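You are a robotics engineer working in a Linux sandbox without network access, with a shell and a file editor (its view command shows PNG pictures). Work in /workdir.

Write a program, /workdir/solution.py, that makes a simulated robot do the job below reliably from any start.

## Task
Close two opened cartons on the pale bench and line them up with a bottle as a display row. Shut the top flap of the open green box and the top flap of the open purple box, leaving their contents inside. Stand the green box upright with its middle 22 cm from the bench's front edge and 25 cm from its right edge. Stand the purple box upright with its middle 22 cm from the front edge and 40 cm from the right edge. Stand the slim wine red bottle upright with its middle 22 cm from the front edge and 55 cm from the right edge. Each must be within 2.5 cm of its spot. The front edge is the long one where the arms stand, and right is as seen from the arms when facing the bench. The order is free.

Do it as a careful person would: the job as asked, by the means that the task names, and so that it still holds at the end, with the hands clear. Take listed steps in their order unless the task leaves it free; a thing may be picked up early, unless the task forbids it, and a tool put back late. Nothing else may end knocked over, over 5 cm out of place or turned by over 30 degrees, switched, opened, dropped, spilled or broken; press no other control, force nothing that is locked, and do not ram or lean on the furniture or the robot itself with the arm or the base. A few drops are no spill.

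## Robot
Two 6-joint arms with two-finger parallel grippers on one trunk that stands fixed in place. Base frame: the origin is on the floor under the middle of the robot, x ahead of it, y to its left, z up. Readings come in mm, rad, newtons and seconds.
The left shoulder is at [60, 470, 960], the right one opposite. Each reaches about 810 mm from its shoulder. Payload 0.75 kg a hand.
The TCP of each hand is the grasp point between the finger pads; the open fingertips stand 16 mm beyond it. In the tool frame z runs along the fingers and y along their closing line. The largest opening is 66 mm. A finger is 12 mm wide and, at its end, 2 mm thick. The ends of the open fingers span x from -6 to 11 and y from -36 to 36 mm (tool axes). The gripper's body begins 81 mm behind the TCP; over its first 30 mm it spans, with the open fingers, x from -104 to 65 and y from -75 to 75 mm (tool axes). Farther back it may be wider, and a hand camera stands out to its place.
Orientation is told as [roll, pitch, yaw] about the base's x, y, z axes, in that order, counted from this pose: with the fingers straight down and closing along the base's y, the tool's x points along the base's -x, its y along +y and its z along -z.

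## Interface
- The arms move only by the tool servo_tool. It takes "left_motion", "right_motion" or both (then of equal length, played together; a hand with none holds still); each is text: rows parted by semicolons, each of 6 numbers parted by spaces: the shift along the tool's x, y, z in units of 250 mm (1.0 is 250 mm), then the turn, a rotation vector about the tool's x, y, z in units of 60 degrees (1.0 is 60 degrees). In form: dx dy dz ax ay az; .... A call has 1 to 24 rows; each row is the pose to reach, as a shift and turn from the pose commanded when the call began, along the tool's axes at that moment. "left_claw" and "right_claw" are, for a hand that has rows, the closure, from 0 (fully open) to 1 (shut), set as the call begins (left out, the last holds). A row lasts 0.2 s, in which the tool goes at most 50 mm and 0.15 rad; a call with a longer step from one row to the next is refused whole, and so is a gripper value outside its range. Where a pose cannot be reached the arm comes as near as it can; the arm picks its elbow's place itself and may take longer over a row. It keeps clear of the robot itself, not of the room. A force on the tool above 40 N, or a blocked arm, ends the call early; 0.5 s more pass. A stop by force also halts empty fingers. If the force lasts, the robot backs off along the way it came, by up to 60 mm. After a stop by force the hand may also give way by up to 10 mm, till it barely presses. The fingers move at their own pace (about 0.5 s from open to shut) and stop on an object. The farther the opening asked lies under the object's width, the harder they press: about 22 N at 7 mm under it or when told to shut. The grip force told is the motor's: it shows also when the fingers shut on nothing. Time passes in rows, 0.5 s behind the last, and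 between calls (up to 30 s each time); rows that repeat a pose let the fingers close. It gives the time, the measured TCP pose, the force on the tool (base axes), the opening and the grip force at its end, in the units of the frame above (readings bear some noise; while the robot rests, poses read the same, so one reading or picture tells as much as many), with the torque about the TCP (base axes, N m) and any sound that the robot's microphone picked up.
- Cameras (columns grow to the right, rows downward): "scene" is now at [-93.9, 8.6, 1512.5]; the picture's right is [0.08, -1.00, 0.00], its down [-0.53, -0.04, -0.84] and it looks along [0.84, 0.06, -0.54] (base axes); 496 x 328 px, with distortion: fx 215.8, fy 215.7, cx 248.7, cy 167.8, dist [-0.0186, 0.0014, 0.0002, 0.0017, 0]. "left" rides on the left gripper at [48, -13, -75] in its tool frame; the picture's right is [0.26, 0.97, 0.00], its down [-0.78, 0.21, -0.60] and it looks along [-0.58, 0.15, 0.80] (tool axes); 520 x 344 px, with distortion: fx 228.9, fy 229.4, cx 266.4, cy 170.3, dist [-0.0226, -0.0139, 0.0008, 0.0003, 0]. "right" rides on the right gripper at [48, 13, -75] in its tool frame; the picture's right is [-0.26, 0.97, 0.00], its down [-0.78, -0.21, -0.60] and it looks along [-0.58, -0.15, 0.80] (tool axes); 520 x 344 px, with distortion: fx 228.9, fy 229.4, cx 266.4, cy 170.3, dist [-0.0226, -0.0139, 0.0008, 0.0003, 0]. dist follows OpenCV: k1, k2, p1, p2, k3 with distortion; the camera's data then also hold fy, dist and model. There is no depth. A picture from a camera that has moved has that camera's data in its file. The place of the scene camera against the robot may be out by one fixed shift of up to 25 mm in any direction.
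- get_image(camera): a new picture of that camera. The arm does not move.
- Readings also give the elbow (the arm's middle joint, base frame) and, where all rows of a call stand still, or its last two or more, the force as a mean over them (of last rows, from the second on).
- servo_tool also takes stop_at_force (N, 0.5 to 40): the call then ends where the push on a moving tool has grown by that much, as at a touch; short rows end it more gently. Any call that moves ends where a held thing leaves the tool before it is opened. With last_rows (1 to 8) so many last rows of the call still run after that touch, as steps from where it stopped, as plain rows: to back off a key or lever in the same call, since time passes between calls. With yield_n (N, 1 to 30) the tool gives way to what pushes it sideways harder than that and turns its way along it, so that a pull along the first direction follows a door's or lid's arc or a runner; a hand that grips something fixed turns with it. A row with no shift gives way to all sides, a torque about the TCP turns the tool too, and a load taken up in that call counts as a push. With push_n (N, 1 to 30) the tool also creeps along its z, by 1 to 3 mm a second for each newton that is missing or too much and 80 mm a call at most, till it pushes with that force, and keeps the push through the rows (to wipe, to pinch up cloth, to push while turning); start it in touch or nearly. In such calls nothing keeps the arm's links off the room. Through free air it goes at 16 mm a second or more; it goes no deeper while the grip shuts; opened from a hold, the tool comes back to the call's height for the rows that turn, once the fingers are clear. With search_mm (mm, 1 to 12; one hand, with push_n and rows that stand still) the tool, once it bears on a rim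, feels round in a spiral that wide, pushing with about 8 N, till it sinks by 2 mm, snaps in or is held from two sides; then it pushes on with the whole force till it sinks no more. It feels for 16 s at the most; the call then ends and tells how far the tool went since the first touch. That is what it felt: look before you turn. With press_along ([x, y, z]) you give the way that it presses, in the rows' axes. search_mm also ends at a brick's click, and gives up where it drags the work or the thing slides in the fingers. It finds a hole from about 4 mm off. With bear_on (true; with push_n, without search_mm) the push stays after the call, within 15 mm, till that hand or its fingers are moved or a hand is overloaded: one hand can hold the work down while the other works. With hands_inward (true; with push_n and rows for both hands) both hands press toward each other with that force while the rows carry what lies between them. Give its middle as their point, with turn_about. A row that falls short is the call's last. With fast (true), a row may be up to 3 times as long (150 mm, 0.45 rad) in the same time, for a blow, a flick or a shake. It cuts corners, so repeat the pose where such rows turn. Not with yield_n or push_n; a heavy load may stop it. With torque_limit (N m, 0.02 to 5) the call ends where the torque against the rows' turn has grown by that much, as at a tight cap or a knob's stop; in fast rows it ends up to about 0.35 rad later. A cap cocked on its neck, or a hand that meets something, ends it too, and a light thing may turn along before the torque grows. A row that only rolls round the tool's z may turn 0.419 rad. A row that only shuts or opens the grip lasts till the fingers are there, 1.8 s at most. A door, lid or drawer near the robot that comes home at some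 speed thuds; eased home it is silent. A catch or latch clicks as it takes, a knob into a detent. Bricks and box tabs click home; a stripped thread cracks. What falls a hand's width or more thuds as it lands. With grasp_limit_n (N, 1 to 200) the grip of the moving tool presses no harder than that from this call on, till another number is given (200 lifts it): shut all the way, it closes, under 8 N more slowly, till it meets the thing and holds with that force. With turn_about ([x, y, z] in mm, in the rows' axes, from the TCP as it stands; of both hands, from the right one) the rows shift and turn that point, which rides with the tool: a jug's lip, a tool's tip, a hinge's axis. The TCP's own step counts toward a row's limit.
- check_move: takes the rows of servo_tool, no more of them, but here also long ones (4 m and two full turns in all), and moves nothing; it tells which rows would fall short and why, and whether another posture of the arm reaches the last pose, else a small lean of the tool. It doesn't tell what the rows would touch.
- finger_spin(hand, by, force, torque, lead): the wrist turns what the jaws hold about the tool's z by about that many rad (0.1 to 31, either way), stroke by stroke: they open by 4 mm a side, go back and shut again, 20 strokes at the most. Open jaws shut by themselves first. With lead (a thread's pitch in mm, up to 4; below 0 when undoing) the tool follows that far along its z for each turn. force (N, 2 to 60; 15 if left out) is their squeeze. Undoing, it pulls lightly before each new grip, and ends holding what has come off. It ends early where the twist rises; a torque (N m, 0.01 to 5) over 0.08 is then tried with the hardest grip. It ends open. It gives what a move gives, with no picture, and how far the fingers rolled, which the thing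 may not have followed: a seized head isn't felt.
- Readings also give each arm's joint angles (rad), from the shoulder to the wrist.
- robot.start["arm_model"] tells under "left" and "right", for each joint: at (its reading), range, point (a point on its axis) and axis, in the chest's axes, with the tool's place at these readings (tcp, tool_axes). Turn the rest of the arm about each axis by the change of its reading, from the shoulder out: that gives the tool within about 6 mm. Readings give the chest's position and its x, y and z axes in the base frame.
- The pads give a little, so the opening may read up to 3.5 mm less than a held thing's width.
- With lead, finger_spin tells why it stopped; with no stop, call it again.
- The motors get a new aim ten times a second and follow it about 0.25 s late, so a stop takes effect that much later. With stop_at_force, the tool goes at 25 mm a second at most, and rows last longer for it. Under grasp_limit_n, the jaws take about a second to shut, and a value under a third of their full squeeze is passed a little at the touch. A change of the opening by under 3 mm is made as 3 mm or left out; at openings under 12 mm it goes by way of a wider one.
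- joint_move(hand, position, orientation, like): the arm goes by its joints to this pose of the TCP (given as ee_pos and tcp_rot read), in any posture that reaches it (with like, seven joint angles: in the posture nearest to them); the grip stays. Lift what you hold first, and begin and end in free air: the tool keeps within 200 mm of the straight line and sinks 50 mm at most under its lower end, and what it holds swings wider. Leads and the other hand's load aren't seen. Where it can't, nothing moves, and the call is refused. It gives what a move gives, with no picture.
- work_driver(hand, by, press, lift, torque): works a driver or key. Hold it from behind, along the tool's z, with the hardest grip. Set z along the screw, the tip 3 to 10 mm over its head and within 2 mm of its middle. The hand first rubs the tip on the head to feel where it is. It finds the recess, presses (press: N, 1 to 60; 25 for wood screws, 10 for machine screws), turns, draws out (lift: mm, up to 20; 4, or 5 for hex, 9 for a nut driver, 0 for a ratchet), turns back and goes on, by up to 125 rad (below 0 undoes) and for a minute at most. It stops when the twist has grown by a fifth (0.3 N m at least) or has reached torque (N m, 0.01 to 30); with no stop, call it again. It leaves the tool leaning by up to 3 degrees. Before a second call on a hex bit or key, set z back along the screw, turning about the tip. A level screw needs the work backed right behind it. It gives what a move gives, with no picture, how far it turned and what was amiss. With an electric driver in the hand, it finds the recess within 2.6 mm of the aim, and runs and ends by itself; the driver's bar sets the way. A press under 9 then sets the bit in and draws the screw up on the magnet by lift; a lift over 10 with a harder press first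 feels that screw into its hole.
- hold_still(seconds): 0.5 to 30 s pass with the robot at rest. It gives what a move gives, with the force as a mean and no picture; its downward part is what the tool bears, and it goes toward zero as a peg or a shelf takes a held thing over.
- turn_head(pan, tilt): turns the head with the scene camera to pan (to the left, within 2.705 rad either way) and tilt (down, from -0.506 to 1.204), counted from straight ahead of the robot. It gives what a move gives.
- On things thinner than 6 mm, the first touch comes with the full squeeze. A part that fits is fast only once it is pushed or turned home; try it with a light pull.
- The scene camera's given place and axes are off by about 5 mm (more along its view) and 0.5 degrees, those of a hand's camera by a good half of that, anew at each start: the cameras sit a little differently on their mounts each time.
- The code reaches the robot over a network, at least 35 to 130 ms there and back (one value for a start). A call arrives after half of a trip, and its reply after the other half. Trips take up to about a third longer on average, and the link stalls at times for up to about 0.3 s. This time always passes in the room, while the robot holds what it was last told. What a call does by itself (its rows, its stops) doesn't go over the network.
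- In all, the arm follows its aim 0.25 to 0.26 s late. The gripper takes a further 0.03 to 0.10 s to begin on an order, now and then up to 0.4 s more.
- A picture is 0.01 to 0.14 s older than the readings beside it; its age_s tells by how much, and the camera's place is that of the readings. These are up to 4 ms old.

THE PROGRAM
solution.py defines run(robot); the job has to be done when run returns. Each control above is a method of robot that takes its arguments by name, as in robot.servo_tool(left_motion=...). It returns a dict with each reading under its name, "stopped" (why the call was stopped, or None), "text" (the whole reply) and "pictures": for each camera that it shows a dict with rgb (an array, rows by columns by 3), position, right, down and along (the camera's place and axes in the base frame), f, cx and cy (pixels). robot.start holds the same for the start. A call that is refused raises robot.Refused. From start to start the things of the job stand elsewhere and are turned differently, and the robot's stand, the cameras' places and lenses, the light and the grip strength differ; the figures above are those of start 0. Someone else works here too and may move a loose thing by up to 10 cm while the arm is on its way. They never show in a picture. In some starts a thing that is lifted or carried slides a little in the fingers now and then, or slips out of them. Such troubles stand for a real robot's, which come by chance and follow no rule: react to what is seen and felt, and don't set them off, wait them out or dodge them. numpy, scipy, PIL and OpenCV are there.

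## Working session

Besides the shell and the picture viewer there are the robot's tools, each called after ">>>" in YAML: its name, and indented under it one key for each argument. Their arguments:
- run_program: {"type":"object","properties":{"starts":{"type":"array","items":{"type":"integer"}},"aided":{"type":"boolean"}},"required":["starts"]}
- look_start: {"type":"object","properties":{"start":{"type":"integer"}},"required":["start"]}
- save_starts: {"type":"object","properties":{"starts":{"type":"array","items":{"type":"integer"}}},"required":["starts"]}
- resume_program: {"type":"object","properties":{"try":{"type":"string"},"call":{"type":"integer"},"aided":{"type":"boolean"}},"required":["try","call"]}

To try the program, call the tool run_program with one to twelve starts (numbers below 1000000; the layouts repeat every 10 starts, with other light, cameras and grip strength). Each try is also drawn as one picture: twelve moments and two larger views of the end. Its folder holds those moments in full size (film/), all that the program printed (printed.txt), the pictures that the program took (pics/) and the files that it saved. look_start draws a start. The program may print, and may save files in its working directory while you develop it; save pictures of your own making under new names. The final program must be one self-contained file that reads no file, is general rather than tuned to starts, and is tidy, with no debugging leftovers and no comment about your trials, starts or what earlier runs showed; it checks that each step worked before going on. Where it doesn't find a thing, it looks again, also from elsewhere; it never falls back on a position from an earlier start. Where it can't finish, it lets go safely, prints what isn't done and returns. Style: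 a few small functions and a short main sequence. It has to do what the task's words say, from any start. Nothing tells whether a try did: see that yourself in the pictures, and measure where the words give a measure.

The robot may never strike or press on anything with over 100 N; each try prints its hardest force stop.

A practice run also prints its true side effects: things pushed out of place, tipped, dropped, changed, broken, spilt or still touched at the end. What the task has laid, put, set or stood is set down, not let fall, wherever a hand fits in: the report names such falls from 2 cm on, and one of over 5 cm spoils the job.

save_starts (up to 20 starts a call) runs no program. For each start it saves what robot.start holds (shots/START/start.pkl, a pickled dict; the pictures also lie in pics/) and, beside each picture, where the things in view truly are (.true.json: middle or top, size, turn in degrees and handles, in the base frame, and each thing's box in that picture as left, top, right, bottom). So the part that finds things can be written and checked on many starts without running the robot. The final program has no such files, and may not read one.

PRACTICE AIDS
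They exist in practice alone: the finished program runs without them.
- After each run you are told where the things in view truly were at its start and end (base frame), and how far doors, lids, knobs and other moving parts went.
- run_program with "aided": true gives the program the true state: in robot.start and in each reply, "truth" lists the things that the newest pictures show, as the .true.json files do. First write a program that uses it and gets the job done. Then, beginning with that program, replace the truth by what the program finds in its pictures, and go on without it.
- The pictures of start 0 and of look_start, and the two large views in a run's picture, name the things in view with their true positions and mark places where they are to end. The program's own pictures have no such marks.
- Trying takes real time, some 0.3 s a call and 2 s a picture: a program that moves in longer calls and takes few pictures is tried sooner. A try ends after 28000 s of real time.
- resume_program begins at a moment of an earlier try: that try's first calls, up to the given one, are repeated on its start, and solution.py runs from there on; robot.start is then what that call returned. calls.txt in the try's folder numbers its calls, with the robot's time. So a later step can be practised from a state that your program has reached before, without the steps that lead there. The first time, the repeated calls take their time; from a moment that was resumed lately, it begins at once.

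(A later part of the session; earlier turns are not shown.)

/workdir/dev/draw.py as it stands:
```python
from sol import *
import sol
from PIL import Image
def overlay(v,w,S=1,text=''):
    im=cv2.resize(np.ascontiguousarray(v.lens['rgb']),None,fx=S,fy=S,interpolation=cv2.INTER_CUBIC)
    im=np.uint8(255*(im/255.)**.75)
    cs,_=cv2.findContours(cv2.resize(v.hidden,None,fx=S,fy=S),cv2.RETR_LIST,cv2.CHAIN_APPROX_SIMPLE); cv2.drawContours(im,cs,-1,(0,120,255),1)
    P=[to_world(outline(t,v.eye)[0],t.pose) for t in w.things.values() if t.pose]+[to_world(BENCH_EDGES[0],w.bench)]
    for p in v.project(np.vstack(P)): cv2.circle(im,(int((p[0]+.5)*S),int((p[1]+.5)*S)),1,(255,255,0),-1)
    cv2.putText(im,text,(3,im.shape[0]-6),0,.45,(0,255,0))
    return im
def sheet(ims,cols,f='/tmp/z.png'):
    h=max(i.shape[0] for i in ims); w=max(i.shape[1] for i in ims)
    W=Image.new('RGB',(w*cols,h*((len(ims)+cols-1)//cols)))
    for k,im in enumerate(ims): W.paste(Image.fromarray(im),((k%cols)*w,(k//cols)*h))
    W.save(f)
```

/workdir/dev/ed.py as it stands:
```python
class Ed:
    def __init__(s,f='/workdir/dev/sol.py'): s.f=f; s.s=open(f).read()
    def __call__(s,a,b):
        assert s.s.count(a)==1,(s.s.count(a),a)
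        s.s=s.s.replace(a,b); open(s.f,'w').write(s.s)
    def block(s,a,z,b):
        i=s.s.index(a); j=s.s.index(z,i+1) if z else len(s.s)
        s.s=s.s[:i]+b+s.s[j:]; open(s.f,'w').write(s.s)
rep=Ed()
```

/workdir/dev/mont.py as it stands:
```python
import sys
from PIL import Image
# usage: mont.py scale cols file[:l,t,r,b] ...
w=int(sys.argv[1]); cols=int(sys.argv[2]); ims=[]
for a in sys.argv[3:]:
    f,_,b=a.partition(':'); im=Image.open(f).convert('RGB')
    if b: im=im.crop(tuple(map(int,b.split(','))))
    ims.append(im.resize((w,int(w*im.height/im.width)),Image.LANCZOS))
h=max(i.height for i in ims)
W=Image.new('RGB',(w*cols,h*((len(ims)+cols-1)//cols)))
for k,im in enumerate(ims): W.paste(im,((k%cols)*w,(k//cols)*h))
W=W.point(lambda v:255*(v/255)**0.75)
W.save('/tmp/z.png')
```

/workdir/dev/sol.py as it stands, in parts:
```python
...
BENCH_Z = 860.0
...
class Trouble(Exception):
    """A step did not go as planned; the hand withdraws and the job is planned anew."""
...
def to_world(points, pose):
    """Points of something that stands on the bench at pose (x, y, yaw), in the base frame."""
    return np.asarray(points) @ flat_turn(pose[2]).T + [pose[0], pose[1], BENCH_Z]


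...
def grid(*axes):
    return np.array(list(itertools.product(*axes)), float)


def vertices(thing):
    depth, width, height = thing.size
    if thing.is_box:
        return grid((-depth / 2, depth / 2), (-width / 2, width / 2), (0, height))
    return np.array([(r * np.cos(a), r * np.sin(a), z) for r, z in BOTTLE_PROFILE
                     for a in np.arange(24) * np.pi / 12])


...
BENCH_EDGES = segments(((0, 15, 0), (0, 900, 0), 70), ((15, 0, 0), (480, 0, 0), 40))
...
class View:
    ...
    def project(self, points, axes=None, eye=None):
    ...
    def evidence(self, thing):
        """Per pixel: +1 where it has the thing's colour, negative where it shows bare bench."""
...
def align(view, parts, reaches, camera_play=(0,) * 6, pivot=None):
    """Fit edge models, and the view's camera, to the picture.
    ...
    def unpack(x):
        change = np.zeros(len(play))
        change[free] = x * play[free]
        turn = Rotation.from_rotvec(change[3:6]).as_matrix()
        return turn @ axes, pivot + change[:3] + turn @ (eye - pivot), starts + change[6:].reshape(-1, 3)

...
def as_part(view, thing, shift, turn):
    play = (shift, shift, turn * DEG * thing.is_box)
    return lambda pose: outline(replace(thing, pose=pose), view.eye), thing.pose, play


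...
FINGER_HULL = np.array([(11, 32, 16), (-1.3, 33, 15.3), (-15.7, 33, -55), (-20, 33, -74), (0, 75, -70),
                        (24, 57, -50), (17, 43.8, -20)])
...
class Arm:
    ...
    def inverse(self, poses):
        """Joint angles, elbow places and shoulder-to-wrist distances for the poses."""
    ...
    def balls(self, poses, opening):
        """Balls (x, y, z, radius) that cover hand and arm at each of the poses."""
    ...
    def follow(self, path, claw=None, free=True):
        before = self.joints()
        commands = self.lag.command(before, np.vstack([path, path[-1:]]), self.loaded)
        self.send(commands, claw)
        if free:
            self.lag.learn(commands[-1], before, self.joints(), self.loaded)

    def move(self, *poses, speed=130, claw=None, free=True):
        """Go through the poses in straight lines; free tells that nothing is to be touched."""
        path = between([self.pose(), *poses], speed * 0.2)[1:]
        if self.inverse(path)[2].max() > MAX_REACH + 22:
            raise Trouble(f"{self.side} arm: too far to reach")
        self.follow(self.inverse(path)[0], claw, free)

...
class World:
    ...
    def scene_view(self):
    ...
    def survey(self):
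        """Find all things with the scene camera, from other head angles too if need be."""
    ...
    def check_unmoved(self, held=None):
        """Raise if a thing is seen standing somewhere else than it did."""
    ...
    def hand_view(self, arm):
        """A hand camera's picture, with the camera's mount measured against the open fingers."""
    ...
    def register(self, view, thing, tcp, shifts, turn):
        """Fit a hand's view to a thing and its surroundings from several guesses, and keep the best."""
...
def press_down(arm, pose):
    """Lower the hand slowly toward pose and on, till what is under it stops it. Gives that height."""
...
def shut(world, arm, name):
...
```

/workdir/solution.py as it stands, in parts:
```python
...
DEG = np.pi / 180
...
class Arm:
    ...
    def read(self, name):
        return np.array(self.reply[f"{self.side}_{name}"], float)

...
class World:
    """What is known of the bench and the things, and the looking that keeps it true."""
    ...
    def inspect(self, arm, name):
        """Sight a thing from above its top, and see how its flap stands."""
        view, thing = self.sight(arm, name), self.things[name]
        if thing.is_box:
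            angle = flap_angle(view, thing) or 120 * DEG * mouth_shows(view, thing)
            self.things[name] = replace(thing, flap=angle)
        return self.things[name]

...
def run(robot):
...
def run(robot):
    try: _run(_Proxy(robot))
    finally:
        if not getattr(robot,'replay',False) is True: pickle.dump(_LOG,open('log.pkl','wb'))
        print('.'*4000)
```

```bash
cd /workdir; cut -c1-220 runs/008_start4/printed.txt | head -40; ls runs/008_start1 runs/008_start1/film
```

```text
start  |b[419,172,-110,0,0] |gflap 120 |pflap 120 |p[497,-130,0,0,0] |g[517,20,0,0,0]
  [1] servo r t=5 [ 333 -446 1186] F=14/10 o=66
  [2] servo r t=9 [ 327 -380 1232] F=12/9 o=66
  [3] servo l t=14 [ 333  445 1186] F=13/10 o=66
  [4] servo l t=18 [ 327  380 1231] F=11/8 o=66
  [5] turn_ 
  [6] get_i scene
SURVEY bench [ 349.4 -437.4   -0.1] dz 0.5 | g [179.2 472.7] y0 f120 e[2.2 2.7] | p [159.3 316.3] y-8 f120 e[ 2.3 -3.7] | b [ 81.1 626.2] y0 e[1.4 4. ]
STEP ('right', 'purple box', None, 1) cpu 0.2
  [7] servo r t=25 [ 400 -109 1089] F=18/-3 o=66
      err [ 2.3 -2.6 -4.3 -0.3  0.3]
  [8] get_i scene
  [9] get_i right
SIGHT right purple box off [ -2.1  25.6 -16.5] tw [ 3.  -4.6  3.7] yaw -4.0 cpu 2.0 [[0.72], 0.77] [0.61, 0.58, 0.55, 0.05]
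FLAP purple box 0 true 120.0
  [10] servo r t=32 [ 331 -404 1247] F=9/-8 o=66
      err [-0.7  1.9  0.6  0.6 -0.3]
  [11] turn_ 
  [12] get_i scene
SURVEY bench [ 349.4 -437.4   -0.1] dz 0.5 | g [179.3 472.8] y0 f120 e[2.3 2.8] | p [159.8 318.7] y-4 f0 e[ 2.8 -1.3] | b [ 81.1 626.1] y0 e[1.4 3.8]
STEP ('right', 'green box', array([ 569.6, -337.7]), 1) cpu 0.1
  [13] servo r t=38 [ 429   -2 1051] F=22/-3 o=66
      err [ 0.  -0.9  1.9 -0.2 -0.2]
  [14] get_i scene
Trying again: the green box has been moved
  [15] servo r t=43 [ 331 -406 1248] F=10/-8 o=66
      err [-1.2  0.1  1.8  0.2 -0.2]
  [16] turn_ 
  [17] get_i scene
SURVEY bench [ 349.4 -437.4   -0.1] dz 0.5 | g [179.4 472.8] y0 f120 e[2.4 2.8] | p [159.6 318.1] y-5 f0 e[ 2.6 -1.9] | b [ 81.2 626.2] y0 e[1.5 3.9]
STEP ('right', 'green box', array([ 569.6, -337.7]), 1) cpu 0.1
  [18] servo r t=49 [ 429   -3 1050] F=23/-3 o=66
      err [ 0.2 -0.7  1.  -0.1  0.1]
  [19] get_i scene
Trying again: the green box has been moved
  [20] servo r t=54 [ 331 -405 1247] F=9/-7 o=66
      err [-1.2  0.5  0.5  0.4  0.1]
  [21] turn_ 
  [22] get_i scene
SURVEY bench [ 349.4 -437.4   -0.1] dz 0.5 | g [179.6 472.8] y0 f120 e[2.6 2.8] | p [159.6 318.5] y-4 f0 e[ 2.6 -1.5] | b [ 81.3 626.2] y0 e[1.6 3.9]
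runs/008_start1:
calls.txt
film
film.png
log.pkl
pics
printed.txt
solution.py

runs/008_start1/film:
00_0s.png
01_26s.png
02_43s.png
03_66s.png
04_84s.png
05_96s.png
06_124s.png
07_144s.png
08_177s.png
09_202s.png
10_247s.png
11_267s.png
```

```bash
cd /workdir; grep -v "err \[" runs/008_start1/printed.txt | cut -c1-200 | sed -n '/\[92\]/,$p' | head -70; echo; grep -v "err \[" runs/008_start0/printed.txt | cut -c1-200 | grep -B1 -A3 "thud\|Trying"; grep SIGHT runs/008_start0/printed.txt
```

```text
  [92] get_i scene
SURVEY bench [ 306.  -456.8   -1. ] dz 2.8 | g [ 67.8 472.8] y-1 f0 e[0.8 2.8] | p [223.1 402.1] y21 f0 e[4.1 3.1] | b [170.3 634.9] y0 e[3.  4.8]
STEP ('right', 'green box', array([ 530.1, -210.5]), 1) cpu 0.0
  [93] servo r t=187 [ 258   24 1039] F=18/-1 o=66
  [94] get_i scene
  [95] get_i right
SIGHT right green box off [25.  -3.8 -8. ] tw [-1.1 -1.  -0.4] yaw -1.5 cpu 1.9 [[0.69], 0.84] [0.75, 0.81, 0.78, 0.82]
FLAP green box 0 true -0.0
  [96] servo r t=192 [297  20 980] F=16/2 o=66
  [97] get_i right
SIGHT right green box off [26.4 -6.4 -6.9] tw [-1.1  0.2 -0.3] yaw -0.0 cpu 1.3 [[0.75], 0.89] [0.83, 0.64, 0.64, 0.83]
  [98] servo r t=195 [309  22 981] F=17/2 o=66
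  [99] servo r t=196 [323  24 982] F=4/3 o=66
  [100] servo r t=198 [351  20 979] F=16/2 o=66
  [101] servo r t=200 [351  21 979] F=3/0 o=39 <<heard: crack>>
  [102] servo r t=202 [ 351   21 1003] F=9/-9 o=39 |g[360,22,0,1,1]
  [103] get_i scene
  [104] servo r t=205 [ 400  -53 1001] F=18/-4 o=39 |g[407,-52,0,0,1]
  [105] servo r t=207 [ 449 -127 1001] F=16/-2 o=39 |g[456,-128,0,0,1]
  [106] servo r t=210 [ 499 -203 1001] F=13/-1 o=39 |g[505,-204,0,0,2]
  [107] servo r t=212 [ 501 -202  999] F=25/25 o=39 |g[507,-205,0,0,0]
  [108] servo r t=213 [ 501 -202  999] F=31/30 o=39
  [109] servo r t=214 [ 502 -202  999] F=34/34 o=39 |g[508,-205,0,0,1]
  [110] servo r t=215 [ 503 -202  999] F=38/36 o=39
  [111] servo r t=217 [ 503 -202  999] F=4/1 o=39 |g[509,-205,0,0,1]
  [112] servo r t=220 [ 504 -204  997] F=3/1 o=66 |g[508,-205,0,0,0]
  [113] servo r t=223 [ 443 -208  969] F=16/-8 o=66
  [114] servo r t=225 [ 401 -204 1035] F=10/-9 o=66
  [115] servo r t=228 [ 303 -372 1233] F=9/-7 o=66
  [116] turn_ 
  [117] get_i scene
SURVEY bench [ 306.  -456.8   -1. ] dz 2.8 | g [221.8 246.5] y-0 f0 e[3.8 1.5] | p [223.  402.2] y21 f0 e[4.  3.2] | b [170.3 634.7] y0 e[3.  4.6]
STEP ('left', 'bottle', array([535.1,  89.5]), 1) cpu 0.0
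  [118] servo l t=232 [ 357  169 1100] F=12/-2 o=66
  [119] get_i scene
  [120] get_i left
SIGHT left bottle off [34.1  6.2 -2.4] tw [-1.9  2.9  1.3] yaw 0.0 cpu 1.1 [[0.77], 0.85] [0.72, 0.17, 0.75, 0.83]
  [121] servo l t=237 [ 398  171 1012] F=12/1 o=66
  [122] get_i left
SIGHT left bottle off [36.8  8.7 -3.6] tw [-1.5  3.1  1.4] yaw 0.0 cpu 1.5 [[0.81], 0.52] [0.67, 0.0, 0.2, 0.65]
  [123] servo l t=240 [ 408  167 1013] F=12/2 o=66
  [124] servo l t=241 [ 422  167 1015] F=10/4 o=66
  [125] servo l t=243 [ 450  168 1014] F=13/2 o=66
  [126] servo l t=245 [ 450  167 1014] F=3/-0 o=44
  [127] servo l t=246 [ 449  168 1024] F=14/-14 o=44 |b[455,180,-165,9,1]
  [128] get_i scene
  [129] servo l t=249 [ 472  124 1035] F=15/-3 o=44 |b[480,136,-166,20,0]
  [130] servo l t=251 [ 496   81 1032] F=18/-3 o=44 |b[505,93,-167,17,1]
  [131] servo l t=253 [ 497   80 1015] F=5/4 o=44 |b[505,92,-167,0,0]
  [132] servo l t=254 [ 498   79 1014] F=8/8 o=44 |b[506,92,-167,0,0]
  [133] servo l t=256 [ 498   79 1014] F=4/-4 o=44
  [134] servo l t=258 [ 497   78 1015] F=6/-1 o=66
  [135] servo l t=260 [ 439   79 1014] F=17/-5 o=66
  [136] servo l t=262 [ 396   79 1098] F=9/-9 o=66
  [137] servo l t=266 [ 293  371 1233] F=8/-7 o=66
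  [138] turn_ 
  [139] get_i scene
SURVEY bench [ 306.  -456.8   -1. ] dz 2.8 | g [221.8 246.5] y0 f0 e[3.8 1.5] | p [223.2 402.1] y20 f0 e[4.2 3.1] | b [219.7 546.6] y-1 e[3.6 4.4]
Both boxes are shut and the row stands.
........................................................................................................................................................................................................

  [37] servo l t=80 [ 408   68 1035] F=18/-4 o=0 |gflap 20
  [38] servo l t=82 [ 411   66 1023] F=17/15 o=0 <<heard: thud>> |gflap 0
  [39] servo l t=83 [ 412   66 1022] F=23/21 o=0
  [40] servo l t=84 [ 414   65 1022] F=26/24 o=0
  [41] servo l t=85 [ 414   65 1022] F=30/27 o=0
--
  [103] servo r t=201 [ 538 -320 1104] F=18/5 o=0 |pflap 24
  [104] servo r t=204 [ 538 -319 1084] F=13/11 o=0 <<heard: thud>> |pflap 0
  [105] servo r t=204 [ 540 -318 1083] F=20/18 o=0
  [106] servo r t=206 [ 536 -318 1122] F=9/-9 o=0
  [107] servo r t=209 [ 450 -310 1088] F=14/1 o=0
SIGHT left green box off [24.9 12.3  4.1] tw [ 2.8 -0.6 -4.2] yaw -2.8 cpu 1.6 [[0.7], 0.78] [0.87, 0.34, 0.68, 0.0]
SIGHT left green box off [25.6  9.1  4.5] tw [ 3.5  0.4 -3.9] yaw -1.5 cpu 1.4 [[0.72], 0.91] [0.87, 0.5, 0.82, 0.0]
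SIGHT left green box off [21.7  8.   6.8] tw [ 3.  -0.6 -2.1] yaw 0.8 cpu 1.2 [[0.68], 0.86] [0.95, 0.94, 0.75, 0.95]
SIGHT left green box off [21.5  7.7  5.5] tw [ 2.9 -0.8 -2. ] yaw 1.1 cpu 1.9 [[0.7], 0.83] [0.79, 0.94, 0.81, 0.92]
SIGHT right purple box off [16.1  7.1  1.1] tw [-2.1  0.4  0.9] yaw -0.7 cpu 1.4 [[0.8], 0.9] [0.9, 0.98, 0.8, 0.0]
SIGHT right purple box off [19.2  6.2  0.7] tw [-2.2  1.   0.8] yaw -0.4 cpu 1.3 [[0.8], 0.87] [0.98, 0.77, 0.35, 0.0]
SIGHT right green box off [18.1 11.7  0.8] tw [-2.4  0.8  0.8] yaw 1.4 cpu 2.1 [[0.82], 0.82] [0.77, 0.94, 0.15, 0.88]
SIGHT right green box off [19.  11.   0.3] tw [-2.5  1.1  0.7] yaw 0.7 cpu 2.0 [[0.8], 0.94] [0.94, 0.63, 0.0, 0.91]
SIGHT right purple box off [21.1  8.7 -1.1] tw [-2.1  0.6  0.8] yaw -0.7 cpu 1.5 [[0.69], 0.94] [0.93, 0.14, 0.77, 0.0]
SIGHT right purple box off [22.1  8.8 -3.8] tw [-2.   0.4  0.6] yaw 0.1 cpu 1.3 [[0.74], 1.0] [0.93, 0.13, 0.82, 0.0]
SIGHT right purple box off [22.6 10.  -4.2] tw [-2.   0.3  0.4] yaw -0.2 cpu 1.2 [[0.71], 0.99] [0.93, 0.14, 0.8, 0.0]
SIGHT right purple box off [16.3  5.   1.2] tw [-2.3  1.   0.3] yaw -0.0 cpu 1.2 [[0.75], 0.89] [0.98, 0.4, 0.84, 0.0]
SIGHT left bottle off [22.7  9.3  6.7] tw [ 3.  -0.8 -1.7] yaw 0.0 cpu 1.2 [[0.67], 0.83] [0.66, 0.74, 0.84, 0.81]
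SIGHT left bottle off [23.5  7.7  7.4] tw [ 3.1 -0.7 -2.2] yaw 0.0 cpu 1.3 [[0.69], 0.52] [0.6, 0.85, 0.98, 0.73]
```

View /workdir/runs/008_start1/film.png

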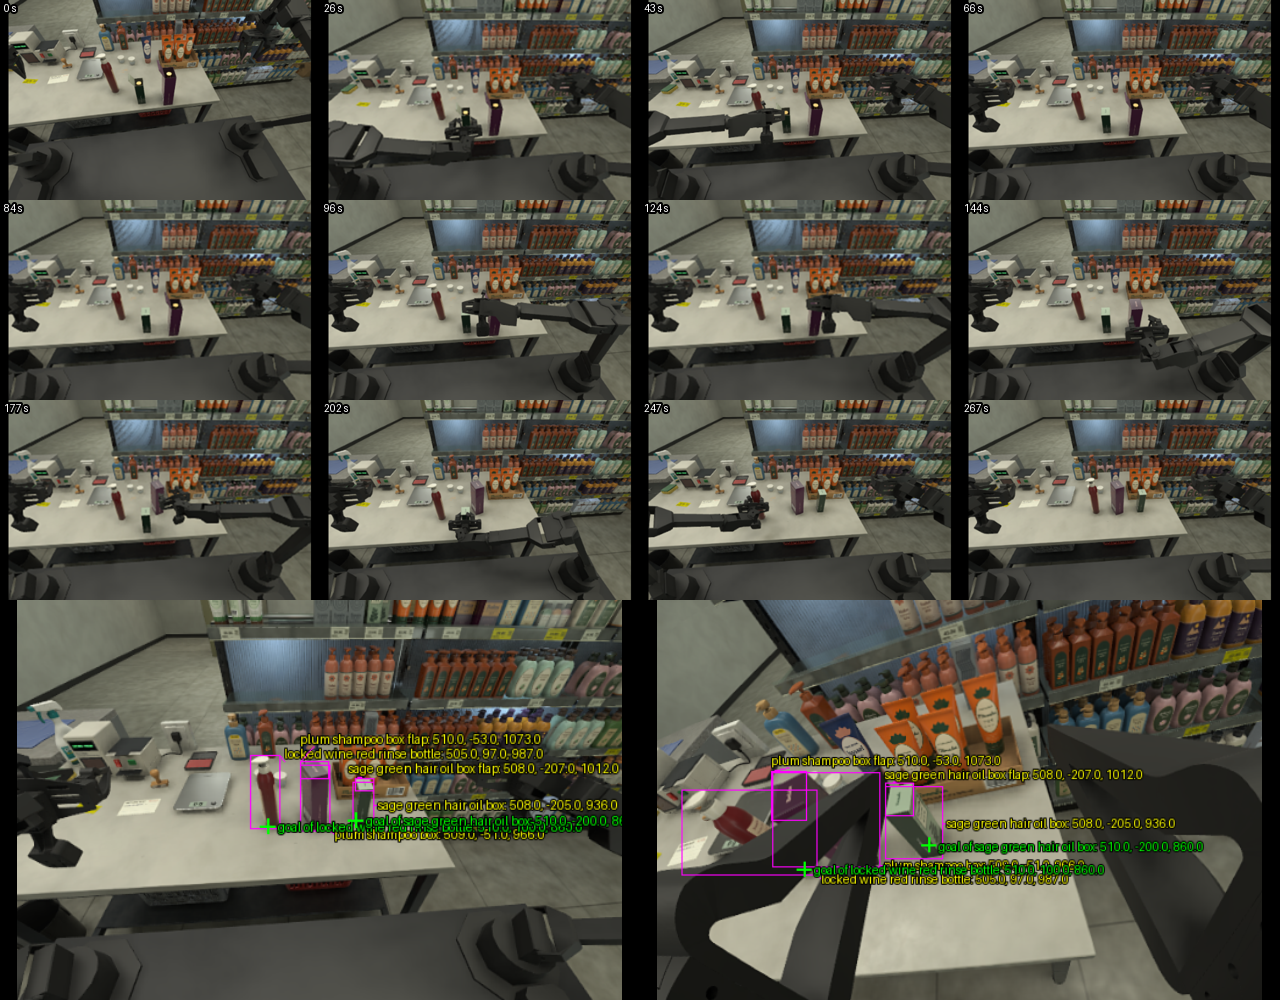

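```bash
cd /workdir; python3 - <<'EOF'
import pickle
for s in(0,1):
    L=pickle.load(open(f'runs/008_start{s}/log.pkl','rb'))
    for i,(n,kw,r) in enumerate(L):
        for h in('left','right'):
            if kw.get(h+'_claw')==1: print(s,i,h,r[h+'_opening'],r[h+'_grasp_force'])
EOF
python3 dev/mont.py 620 3 runs/008_start4/pics/009_right.png runs/008_start4/pics/006_scene.png:130,60,330,200 runs/008_start4/pics/014_scene.png:130,60,380,230 runs/008_start1/pics/008_scene.png:100,80,350,250 runs/008_start1/pics/035_scene.png:130,80,380,250 runs/008_start1/pics/097_right.png
```

```text
0 15 left 41.2 20.1
0 22 left 41.2 19.9
0 32 left 0.0 17.1
0 57 right 52.4 22.1
0 65 right 52.4 21.9
0 80 right 40.3 20.7
0 88 right 40.3 21.0
0 98 right 0.0 17.6
0 121 right 52.4 21.6
0 133 right 52.4 22.0
0 148 left 42.8 22.1
0 155 left 42.8 22.6
1 15 left 0.0 26.1
1 33 right 0.0 25.4
1 44 right 0.0 23.6
1 55 right 0.0 26.2
1 78 right 51.8 32.9
1 86 right 51.8 32.6
1 101 right 38.6 32.0
1 111 right 38.6 33.3
1 126 left 43.7 33.1
1 133 left 43.7 32.7Traceback (most recent call last):
  File "/workdir/dev/mont.py", line 6, in <module>
    f,_,b=a.partition(':'); im=Image.open(f).convert('RGB')
                               ~~~~~~~~~~^^^
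    fp = builtins.open(filename, "rb")
FileNotFoundError: [Errno 2] No such file or directory: 'runs/008_start4/pics/009_right.png'
```

View /tmp/z.png

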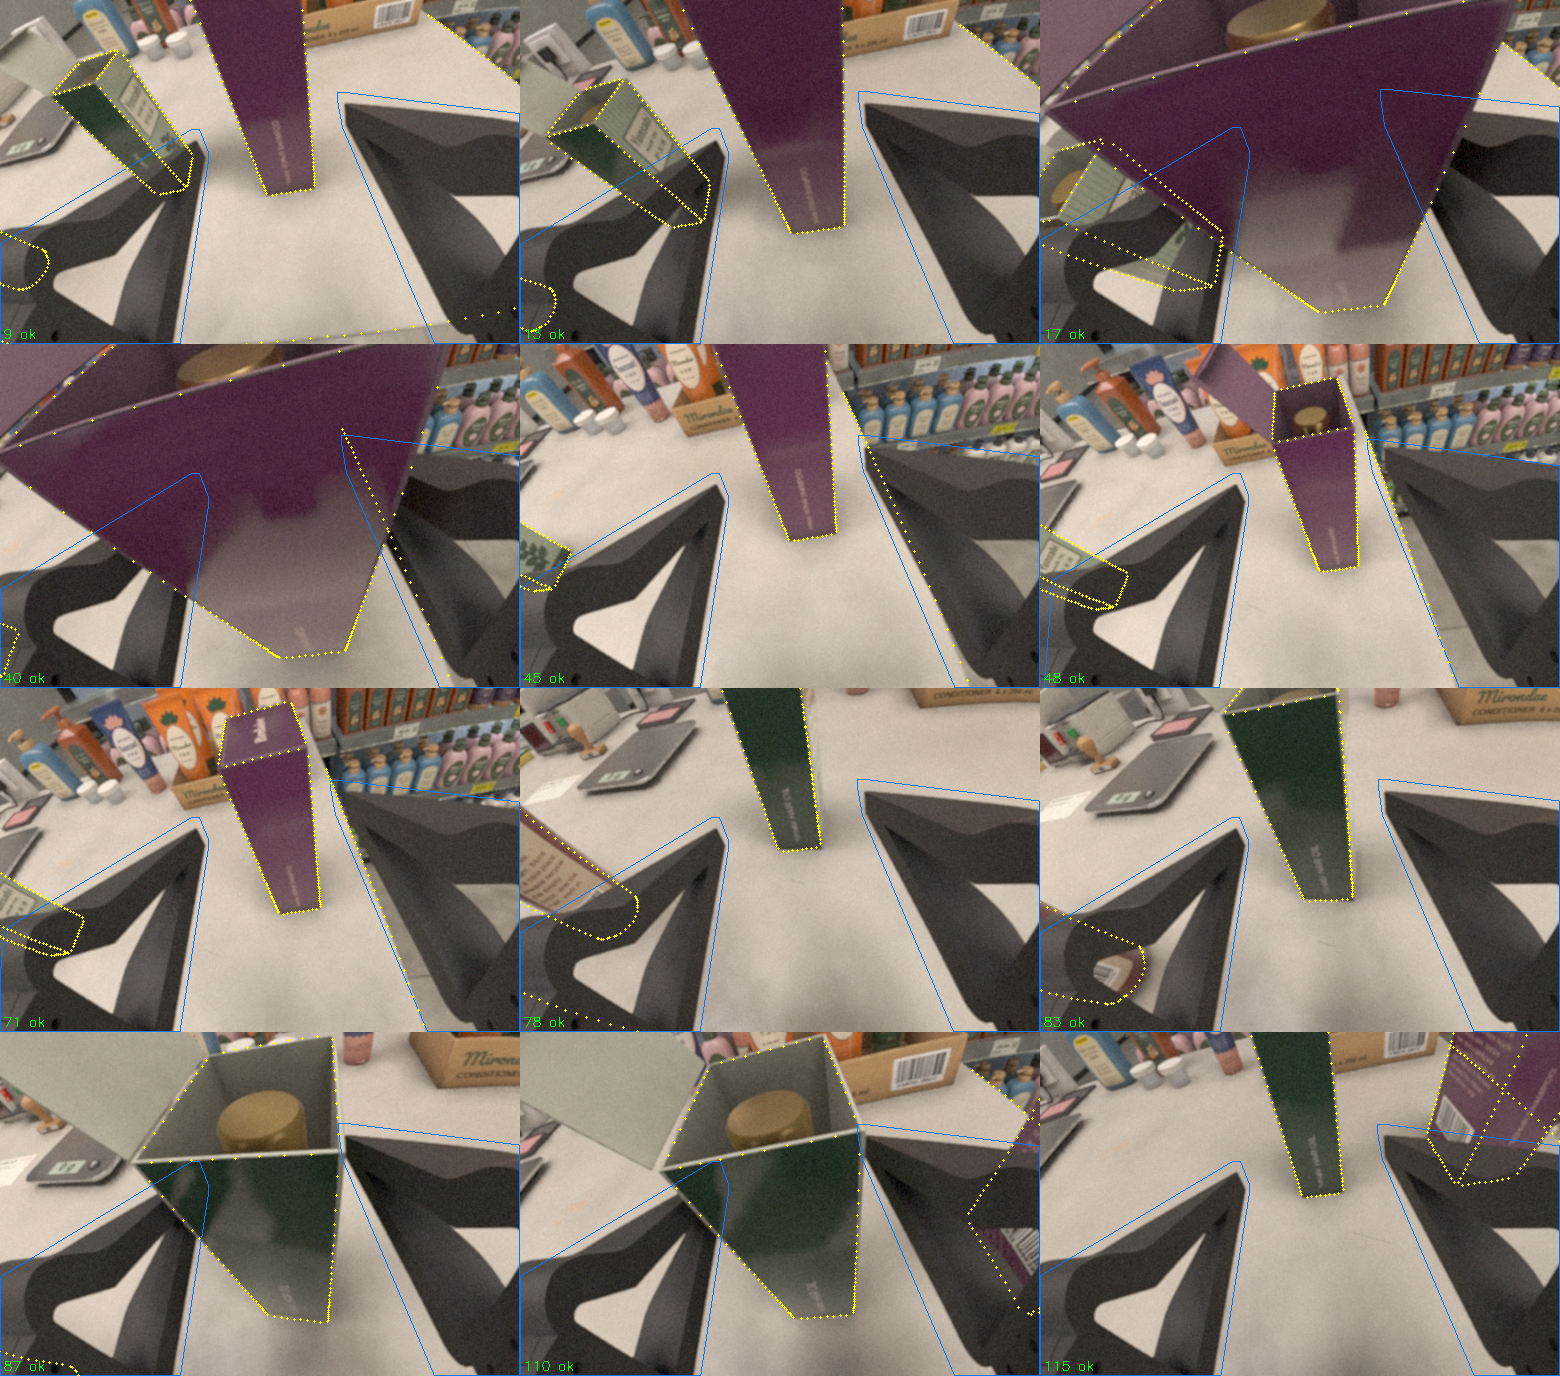

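```bash
cd /workdir/dev; cat > harvest.py <<'EOF'
"""replay a run with its own program, and store the state before each sight / check / survey with its picture"""
import sys,pickle,os,copy,io,contextlib,types
import numpy as np
for d in sys.argv[1:]:
    L=pickle.load(open(d+'/log.pkl','rb'))
    src=open(d+'/solution.py').read().split('# ======== development')[0]
    m=types.ModuleType('m'); sys.modules['m']=m; exec(src,m.__dict__)
    out=[]; TR={}
    def upd(r):
        T=r.get('truth') or []; T=T['things'] if isinstance(T,dict) else T
        for t in T: TR[t['name']]=t
    class Done(BaseException): pass
    class Fake:
        Refused=ZeroDivisionError; start=L[0][2]; n=0
        def __getattr__(s,name):
            def f(**kw):
                s.n+=1
                if s.n>=len(L) or L[s.n][0]!=name: raise Done
                r=L[s.n][2]
                if r is None: raise s.Refused
                upd(r)
                if name=='get_image' and out and 'pic' not in out[-1]: out[-1].update(pic=r['pictures'][kw['camera']],n=s.n,truth=dict(TR))
                return r
            return f
    upd(L[0][2])
    def wrap(k):
        f=getattr(m.World,k)
        def g(w,*a,**kw):
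            out.append(dict(kind=k,caller=sys._getframe(1).f_code.co_name,args=[getattr(x,'side',x) for x in a],kw=kw,things={n:(t.pose,t.flap) for n,t in w.things.items()},bench=w.bench,head=(w.head_shift,w.head_twist),
                 arms=[({k:v for k,v in x.reply.items() if k not in('pictures','truth')},x.offset,x.twist,x in w.calibrated) for x in w.arms]))
            return f(w,*a,**kw)
        setattr(m.World,k,g)
    for k in('sight','check_unmoved','survey'): wrap(k)
    f=Fake()
    try:
        with contextlib.redirect_stdout(io.StringIO()): m.run(f)
    except Done: print('diverged',f.n,len(L))
    pickle.dump(out,open(d+'/states.pkl','wb')); print(d,len(out))
EOF
cat >> draw.py <<'EOF'
import pickle
NAMES={'green box':'sage green hair oil box','purple box':'plum shampoo box','bottle':'locked wine red rinse bottle'}
def restore(s):
    class Fake:
        Refused=ZeroDivisionError; start=s['arms'][0][0]
        def turn_head(f,**k): pass
        def get_image(f,camera): return {'pictures':{camera:s['pic']}}
    w=World(Fake()); w.bench=s['bench']; w.head_shift,w.head_twist=s['head']
    for n,(p,f) in s['things'].items(): w.things[n]=replace(w.things[n],pose=p,flap=f)
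    for a,(r,o,t,c) in zip(w.arms,s['arms']):
        a.reply,a.offset,a.twist=r,o,t
        if c: w.calibrated.add(a)
    w.V=[]
    for k in('hand_view','scene_view'):
        setattr(w,k,(lambda f:lambda *a:(w.V.append(f(*a)),w.V[-1])[1])(getattr(w,k)))
    return w
def true_uv(s,name):
    T=s['truth']; t=T[NAMES[name]]; y=t['yaw']*DEG
    return np.r_[t['centre'][:2]-(np.array(T['bench front strip']['top'][:2])-[130,750])+(name=='bottle')*5*np.array([-np.sin(y),np.cos(y)]),t['yaw']]
EOF
(python3 harvest.py ../runs/008_start0 ../runs/008_start4 & python3 harvest.py ../runs/008_start1; wait)
cat > t13.py <<'EOF'
import sys
from draw import *
np.set_printoptions(precision=1,suppress=True,linewidth=200)
ims=[]
for a in sys.argv[1:]:
    d,ns=a.split(':'); ns=list(map(int,ns.split(',')))
    for s in pickle.load(open(f'../runs/{d}/states.pkl','rb')):
        if s.get('n') in ns:
            w=restore(s); res='ok'
            try:
                if s['kind']=='sight':
                    arm=[x for x in w.arms if x.side==s['args'][0]][0]; w.inspect(arm,s['args'][1]); print(arm.offset,arm.twist.as_rotvec()/DEG,w.things[s['args'][1]])
                else: getattr(w,s['kind'])(*s['args'],**s['kw'])
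            except Trouble as e: res=str(e)
            im=overlay(w.V[-1],w,1,res) if s['kind']=='sight' else overlay(w.V[-1],w,3)[250:650,430:950]
            print(a,s['n'],res); ims.append(im)
sheet(ims,3)
EOF
python3 t13.py 008_start4:6,9,14 008_start1:8,35,97
```

```text
../runs/008_start1 36
../runs/008_start0 36
../runs/008_start4 50
008_start4:6,9,14 6 ok
[ -2.1  25.6 -16.5] [ 3.  -4.6  3.7] Thing(name='purple box', size=(76.0, 53.7, 213.5), grip=155, spot=(220, 400), flap=np.float64(0.0), pose=(np.float64(509.1465364462368), np.float64(-121.30972295556904), np.float64(-0.07019860501190103)))
008_start4:6,9,14 9 ok
008_start4:6,9,14 14 the green box has been moved
008_start1:8,35,97 8 the green box has been moved
008_start1:8,35,97 35 the green box has been moved
[26.4 -6.4 -6.9] [-1.1  0.2 -0.3] Thing(name='green box', size=(56.4, 42.1, 152.3), grip=112, spot=(220, 250), flap=np.float64(0.0), pose=(np.float64(381.63775116424955), np.float64(14.798313463517136), np.float64(-0.0006691954629539643)))
008_start1:8,35,97 97 ok
```

View /tmp/z.png

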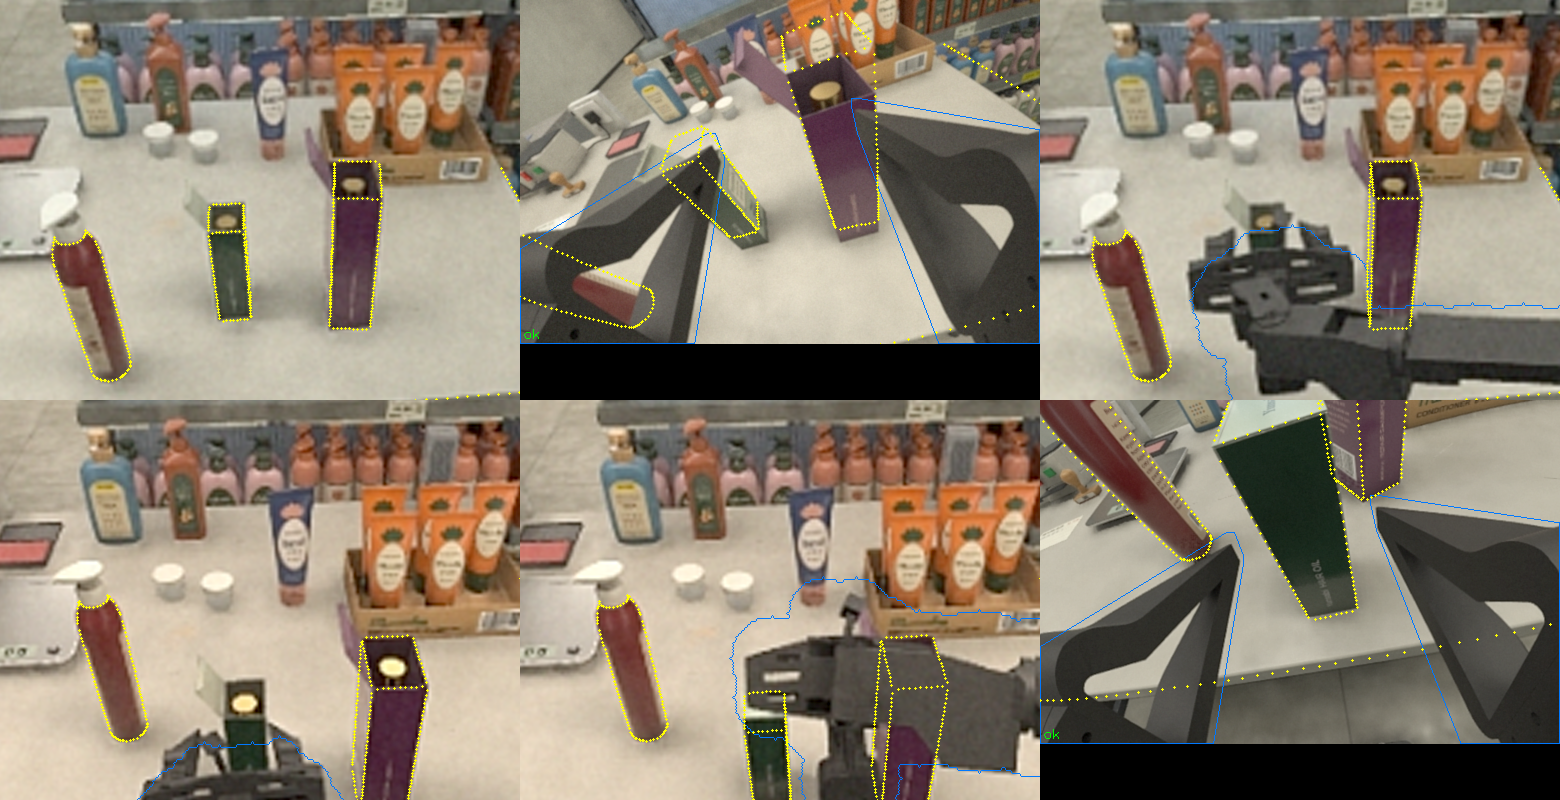

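```bash
cd /workdir/dev; python3 - <<'EOF'
from ed import rep
rep('''    a, b = (sight * first).sum(1) > 0, (sight * second).sum(1) > 0
    rim = (a != b) & (thing.is_box | (points[:, 2] < points[:, 2].max() - 1))
    seen = rim | (a & b & ((first * second).sum(1) < 0.5))
''','''    a, b = ((sight * normal).sum(1) / np.linalg.norm(sight, axis=1) for normal in (first, second))
    # A glossy face seen at a grazing angle mirrors the bench; the collar hides the bottle's far shoulder.
    rim = (a * b < 0) & (np.maximum(a, b) > 0.16 if thing.is_box else points[:, 2] < points[:, 2].max() - 1)
    seen = rim | ((a > 0) & (b > 0) & ((first * second).sum(1) < 0.5))
''')
rep.block("        for arm in self.arms:\n            balls = arm.balls(arm.pose()[None]","        return view\n\n    def measure_bench","")
rep("            view = self.scene_view()\n            try:","            view = self.last_survey = self.scene_view()\n            try:")
rep("        self.bench = None\n","        self.bench = self.last_survey = None\n")
rep.block("    def check_unmoved(self","    def hand_view",'''    def check_unmoved(self, held=None):
        """Raise if a thing's colour and bare bench have changed places since the last survey."""
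        view = self.scene_view()
        for name, thing in self.things.items():
            then, now = self.last_survey.evidence(thing), view.evidence(thing)
            corners = to_world(vertices(thing), thing.pose)
            around = corners[:, None] + grid((-110, 110), (-110, 110), [0])
            coloured = view.covered(corners) & (then > 0.7)
            swapped = (coloured & (now < -0.1)) | (view.covered(around) & (then < -0.3) & (now > 0.9))
            if name != held and swapped.sum() > 0.12 * coloured.sum():
                raise Trouble(f"the {name} has been moved")

''')
rep('''    def find_edges(self''','''    def covered(self, points):
        """Mask of the pixels that the points' convex hull covers."""
        corners = cv2.convexHull(np.int32(np.rint(self.project(points))).reshape(-1, 2))
        return cv2.fillConvexPoly(np.zeros_like(self.hidden), corners, 1) > 0

    def find_edges(self''')
rep('''            corners = view.project(FINGER_HULL * [1, mirror, 1] + [0, 0, BENCH_Z])
            cv2.fillConvexPoly(view.hidden, cv2.convexHull(np.int32(corners)), 1)
''','''            view.hidden[view.covered(FINGER_HULL * [1, mirror, 1] + [0, 0, BENCH_Z])] = 1
''')
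rep.block("    def register(self","        change = view.axes @ axes.T",'''    def register(self, view, thing, tcp, play, guesses):
        """Fit a hand's view to a thing and its surroundings from several guesses, and keep the best."""
        axes, eye, fits = view.axes, view.eye, []
        parts = [as_part(view, thing, 0, 4), (lambda _: BENCH_EDGES, self.bench, (3, 3, 0))]
        parts += [as_part(view, other, 2, 3) for other in self.things.values() if other is not thing]
        for i, guess in enumerate(np.vstack([np.zeros((2, 6)), qmc.Halton(6, seed=0).random(guesses) * 3 - 1.5])):
            view.axes, view.eye = axes, eye
            reaches = (20, 14, 10, 7, 5, 3, 2, 2)[0 if i else 3:]
            poses, matches = align(view, parts, reaches, play, tcp, guess)
            fits.append((2 * matches[0] + sum(matches), matches[0], poses[0], view.axes, view.eye))
        _, match, pose, view.axes, view.eye = max(fits, key=lambda fit: fit[0])
        return match, pose

    def sight(self, arm, name):
        """Measure with the hand's camera how the hand truly stands to a thing in front of it."""
        view, thing, tcp = self.hand_view(arm), self.things[name], arm.pose()[:3]
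        axes, eye = view.axes, view.eye
        shift, turn, guesses = (6, 1.2 * DEG, 8) if arm in self.calibrated else (20, 3 * DEG, 40)
        match, pose = self.register(view, thing, tcp, (shift, shift, 4, turn, turn, turn), guesses)
''')
rep("def align(view, parts, reaches, camera_play=(0,) * 6, pivot=None):","def align(view, parts, reaches, camera_play=(0,) * 6, pivot=None, guess=()):")
rep("    x, poses = np.zeros(free.sum()), starts\n","    x = np.r_[guess, np.zeros(free.sum() - len(guess))]\n    view.axes, view.eye, poses = unpack(x)\n")
rep("from scipy.spatial.transform import Rotation\n","from scipy.spatial.transform import Rotation\nfrom scipy.stats import qmc\n")
rep("FLAP_SHUT = 5 * DEG\n","GRIP_FORCE = 16.0           # N; a carton is crushed by much more\nFLAP_SHUT = 5 * DEG\n")
rep('''                order[f"{self.side}_claw"] = claw\n''','''                order.update({f"{self.side}_claw": claw, "grasp_limit_n": GRIP_FORCE})\n''')
rep.block("def press_down(","def shut(",'''def press_down(arm, pose):
    """Lower the hand slowly toward pose and on, till what is under it stops it."""
    arm.move(pose + [0, 0, 4, 0, 0], speed=15, free=False)
    for beyond in (6, 13, 20, 26):
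        if arm.read("ft_force")[2] > 12:
            return
        height = arm.pose()[2]
        path = np.linspace(pose - [0, 0, beyond - 6, 0, 0], pose - [0, 0, beyond, 0, 0], 3)
        arm.follow(arm.inverse(path)[0], free=False)
        if height - 1.5 < arm.pose()[2] < pose[2] + 6 and beyond > 6:
            return


''')
EOF
cat > t14.py <<'EOF'
import sys,time
from draw import *
np.set_printoptions(precision=1,suppress=True,linewidth=200)
M=[]; al=sol.align
def al2(*a,**k):
    r=al(*a,**k); M.append(np.round(r[1],2).tolist()); return r
sol.align=al2
for d in sys.argv[2:]:
    for s in pickle.load(open(f'{d}/states.pkl','rb')):
        if s['kind']!='sight' or 'pic' not in s: continue
        w=restore(s); arm=[x for x in w.arms if x.side==s['args'][0]][0]; name=s['args'][1]
        if sys.argv[1]=='cold':
            if s['caller']!='inspect': continue
            w.calibrated=set(); arm.offset=np.zeros(3); arm.twist=Rotation.identity()
        M.clear(); res='ok'; t0=time.process_time()
        try: (w.inspect if s['caller']=='inspect' else w.sight)(arm,name)
        except Trouble as e: res=str(e)
        F=sorted((m for m in M if len(m)>1),key=lambda m:-2*m[0]-sum(m)); sc=np.array([2*m[0]+sum(m) for m in F]); t=w.things[name]
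        print(d[8:],s['n'],arm.side[0],name[0],res,arm.offset,arm.twist.as_rotvec()/DEG,F[0],f'{(sc>sc[0]-.25).sum()}/{len(sc)}',f"yaw err {(t.pose[2]-w.bench[2])/DEG-true_uv(s,name)[2]:.1f} flap {t.flap/DEG:.0f}/{s['truth'][NAMES[name]+' flap']['now']:.0f}" if t.is_box else '',f'{time.process_time()-t0:.1f}s',flush=True)
EOF
export OMP_NUM_THREADS=1; python3 t8.py no > /tmp/a.txt & python3 t14.py cold ../runs/008_start{4,0,1}; wait; cat /tmp/a.txt
```

```text
008_start4 9 r p ok [-3.7 29.9 -1.5] [ 2.8 -5.7  1.5] [0.66, 0.68, 0.9, 0.0] 4/42 yaw err -5.5 flap 120/120 9.6s
008_start0 9 l g ok [24.4 12.3  3. ] [ 2.4 -1.7 -3.9] [0.84, 0.17, 0.78, 0.0] 8/42 yaw err -1.7 flap 120/120 10.3s
008_start0 31 l g ok [21.   7.8  7. ] [ 2.9 -0.7 -2. ] [0.97, 0.93, 0.75, 0.94] 11/42 yaw err -0.6 flap 120/120 9.2s
008_start0 45 l g ok [21.9  7.7  5.3] [ 2.9 -0.7 -2. ] [0.79, 0.94, 0.85, 0.9] 11/42 yaw err -0.1 flap 0/-0 9.9s
008_start0 51 r p ok [17.8  7.5  2.4] [-2.1  1.   0.7] [0.93, 0.95, 0.81, 0.0] 26/42 yaw err -0.2 flap 120/120 9.7s
008_start0 74 r g ok [18.  11.8  0.8] [-2.4  0.8  0.7] [0.76, 0.94, 0.15, 0.89] 20/42 yaw err -0.2 flap 0/-0 8.4s
008_start0 97 r p ok [19.8  8.8 -2.1] [-2.   0.1  0.6] [0.89, 0.18, 0.79, 0.0] 23/42 yaw err -0.5 flap 120/120 8.7s
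008_start0 109 r p ok [22.2  8.9 -3.8] [-2.   0.5  0.6] [0.93, 0.13, 0.83, 0.0] 21/42 yaw err 0.5 flap 0/-0 8.6s
008_start0 115 r p ok [22.8  9.5 -4.2] [-2.   0.3  0.6] [0.94, 0.14, 0.8, 0.0] 21/42 yaw err 0.5 flap 0/-0 8.7s
008_start0 142 l b ok [23.1  9.2  6.2] [ 3.  -0.9 -1.8] [0.66, 0.73, 0.83, 0.82] 3/42  9.2s
008_start1 14 l g ok [31.9  5.6 -6.1] [-1.4  1.8  1.1] [0.82, 0.75, 0.92, 0.9] 3/42 yaw err -0.3 flap 120/120 7.9s
008_start1 26 l g ok [32.2  6.6 -7. ] [-1.5  2.1  1. ] [0.84, 0.73, 0.94, 0.9] 2/42 yaw err -1.6 flap 0/-0 8.8s
008_start1 32 r p ok [17.8 -5.9 -2.4] [-1.3 -0.1 -0.3] [0.92, 0.86, 0.78, 0.81] 18/42 yaw err 0.7 flap 120/120 9.4s
008_start1 43 r p ok [17.7 -5.3 -3. ] [-1.2 -0.1 -0.3] [0.94, 0.88, 0.79, 0.83] 16/42 yaw err 0.3 flap 118/120 8.9s
008_start1 54 r p ok [17.7 -5.6 -2.4] [-1.1 -0.1 -0.3] [0.94, 0.88, 0.75, 0.83] 17/42 yaw err 0.4 flap 118/120 9.2s
008_start1 66 r p ok [18.4 -5.4 -4.6] [-1.2 -0.3 -0.1] [0.93, 0.88, 0.8, 0.83] 17/42 yaw err -0.1 flap 0/-0 9.1s
008_start1 72 r p ok [17.4 -5.3 -4. ] [-1.1 -0.3 -0.3] [0.93, 0.87, 0.8, 0.84] 17/42 yaw err -0.2 flap 0/-0 8.5s
008_start1 95 r g ok [27.5 -3.9 -8.4] [-1.3  0.8 -0.2] [0.75, 0.81, 0.78, 0.83] 21/42 yaw err -0.1 flap 0/-0 8.9s
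008_start1 120 l b ok [36.4  4.7  1.8] [-0.9  6.4  1.9] [0.59, 0.23, 0.71, 0.51] 3/42  9.2s
0 bench [14.1  7.2] -0.3 dz -2.6 | [2. 0.] -0.2 | [1.7 0.1] -0.2 | [0.3 0.5] 0.0 2.1
1 bench [13.7 -6.6] -1.1 dz 4.1 | [0.5 2. ] -1.1 | [1.7 0.1] -1.6 | [3.2 4.3] 0.0 2.3
2 bench [  9.2 -21.2] -0.1 dz 8.1 | [0.6 2.6] -0.6 | [1.4 1.4] -0.4 | [2.6 5.3] 0.0 2.2
3 bench [-12.3 -15.4] 0.3 dz -0.5 | [0.3 2.6] -0.4 | [1.8 2.1] 0.1 | [0.7 3.3] 0.0 2.2
4 bench [ 7.3 15.3] 0.0 dz -1.8 | [1.9 0. ] -0.5 | [ 2.1 -0.7] -0.5 | [0.6 0.8] 0.0 2.4
5 bench [16.6 16.5] -0.0 dz -1.2 | [0.4 0.5] -0.6 | [ 2.3 -0.3] -0.2 | [1.7 1.9] 0.0 2.1
6 bench [14.1 10.4] 0.3 dz -10.0 | [-0.  -0.1] -0.2 | [ 0.8 -0.2] 0.0 | [-0.1 -0.3] 0.0 2.3
7 bench [  6.5 -12.2] -0.0 dz 5.8 | [1.  6.3] 0.1 | [3.3 5.2] 0.8 | [1.8 7.8] 0.0 2.3
8 bench [ 3.7 19.4] 0.5 dz -1.5 | [0.4 1.2] 0.4 | [1.1 0.2] -0.4 | [1.3 2.8] 0.0 2.0
9 bench [11.5 -5.5] -0.1 dz -1.2 | [2.9 2.8] -0.3 | [2.  1.1] -0.7 | [2.2 2.8] 0.0 2.0
10 bench [ 18.6 -11.4] -0.2 dz 7.3 | [1.9 1.9] -1.4 | [2.3 1.9] -0.3 | [0.6 2.9] 0.0 2.2
11 bench [10.5 17.7] 0.2 dz 1.8 | [-0.6 -0.3] -1.1 | [ 1.3 -0.8] -0.4 | [1.2 1. ] 0.0 2.3
12 bench [ 15.2 -11. ] -0.0 dz -0.4 | [1.2 4.9] 0.3 | [2.8 3.4] -0.0 | [2.7 7.4] 0.0 2.4
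13 bench [  5.2 -14.4] 0.4 dz -1.6 | [0.2 3.3] 0.4 | [1.2 2.7] 0.0 | [-0.1  3.1] 0.0 2.0
14 bench [ 9.8 -2.1] -0.1 dz -4.0 | [2.7 3.5] -0.6 | [2.3 2.5] -0.4 | [1.1 4.9] 0.0 2.3
15 bench [ 2.8 15.5] -0.0 dz -10.0 | [-2.2 -1.6] -0.1 | [ 0.9 -0.7] 0.1 | [-0.7 -1.5] 0.0 2.3
16 bench [-10.1  13. ] -0.0 dz 2.3 | [-0.4  0.3] -0.2 | [1.4 0.1] -0.2 | [0.5 0.2] 0.0 2.0
17 bench [17.4 19.4] 0.3 dz 1.0 | [-0.4  2.3] 0.1 | [1.  1.9] 0.0 | [0.3 3. ] 0.0 2.1
18 bench [ 20.9 -19.3] -0.3 dz -0.8 | [2.7 3.4] -0.3 | [3.5 2.2] -0.1 | [3.9 6.3] 0.0 1.9
19 bench [-8.3  5.5] -0.2 dz 10.0 | [1.3 0.8] -0.1 | [ 2.2 -0.5] -1.1 | [1.1 1.1] 0.0 2.1
```

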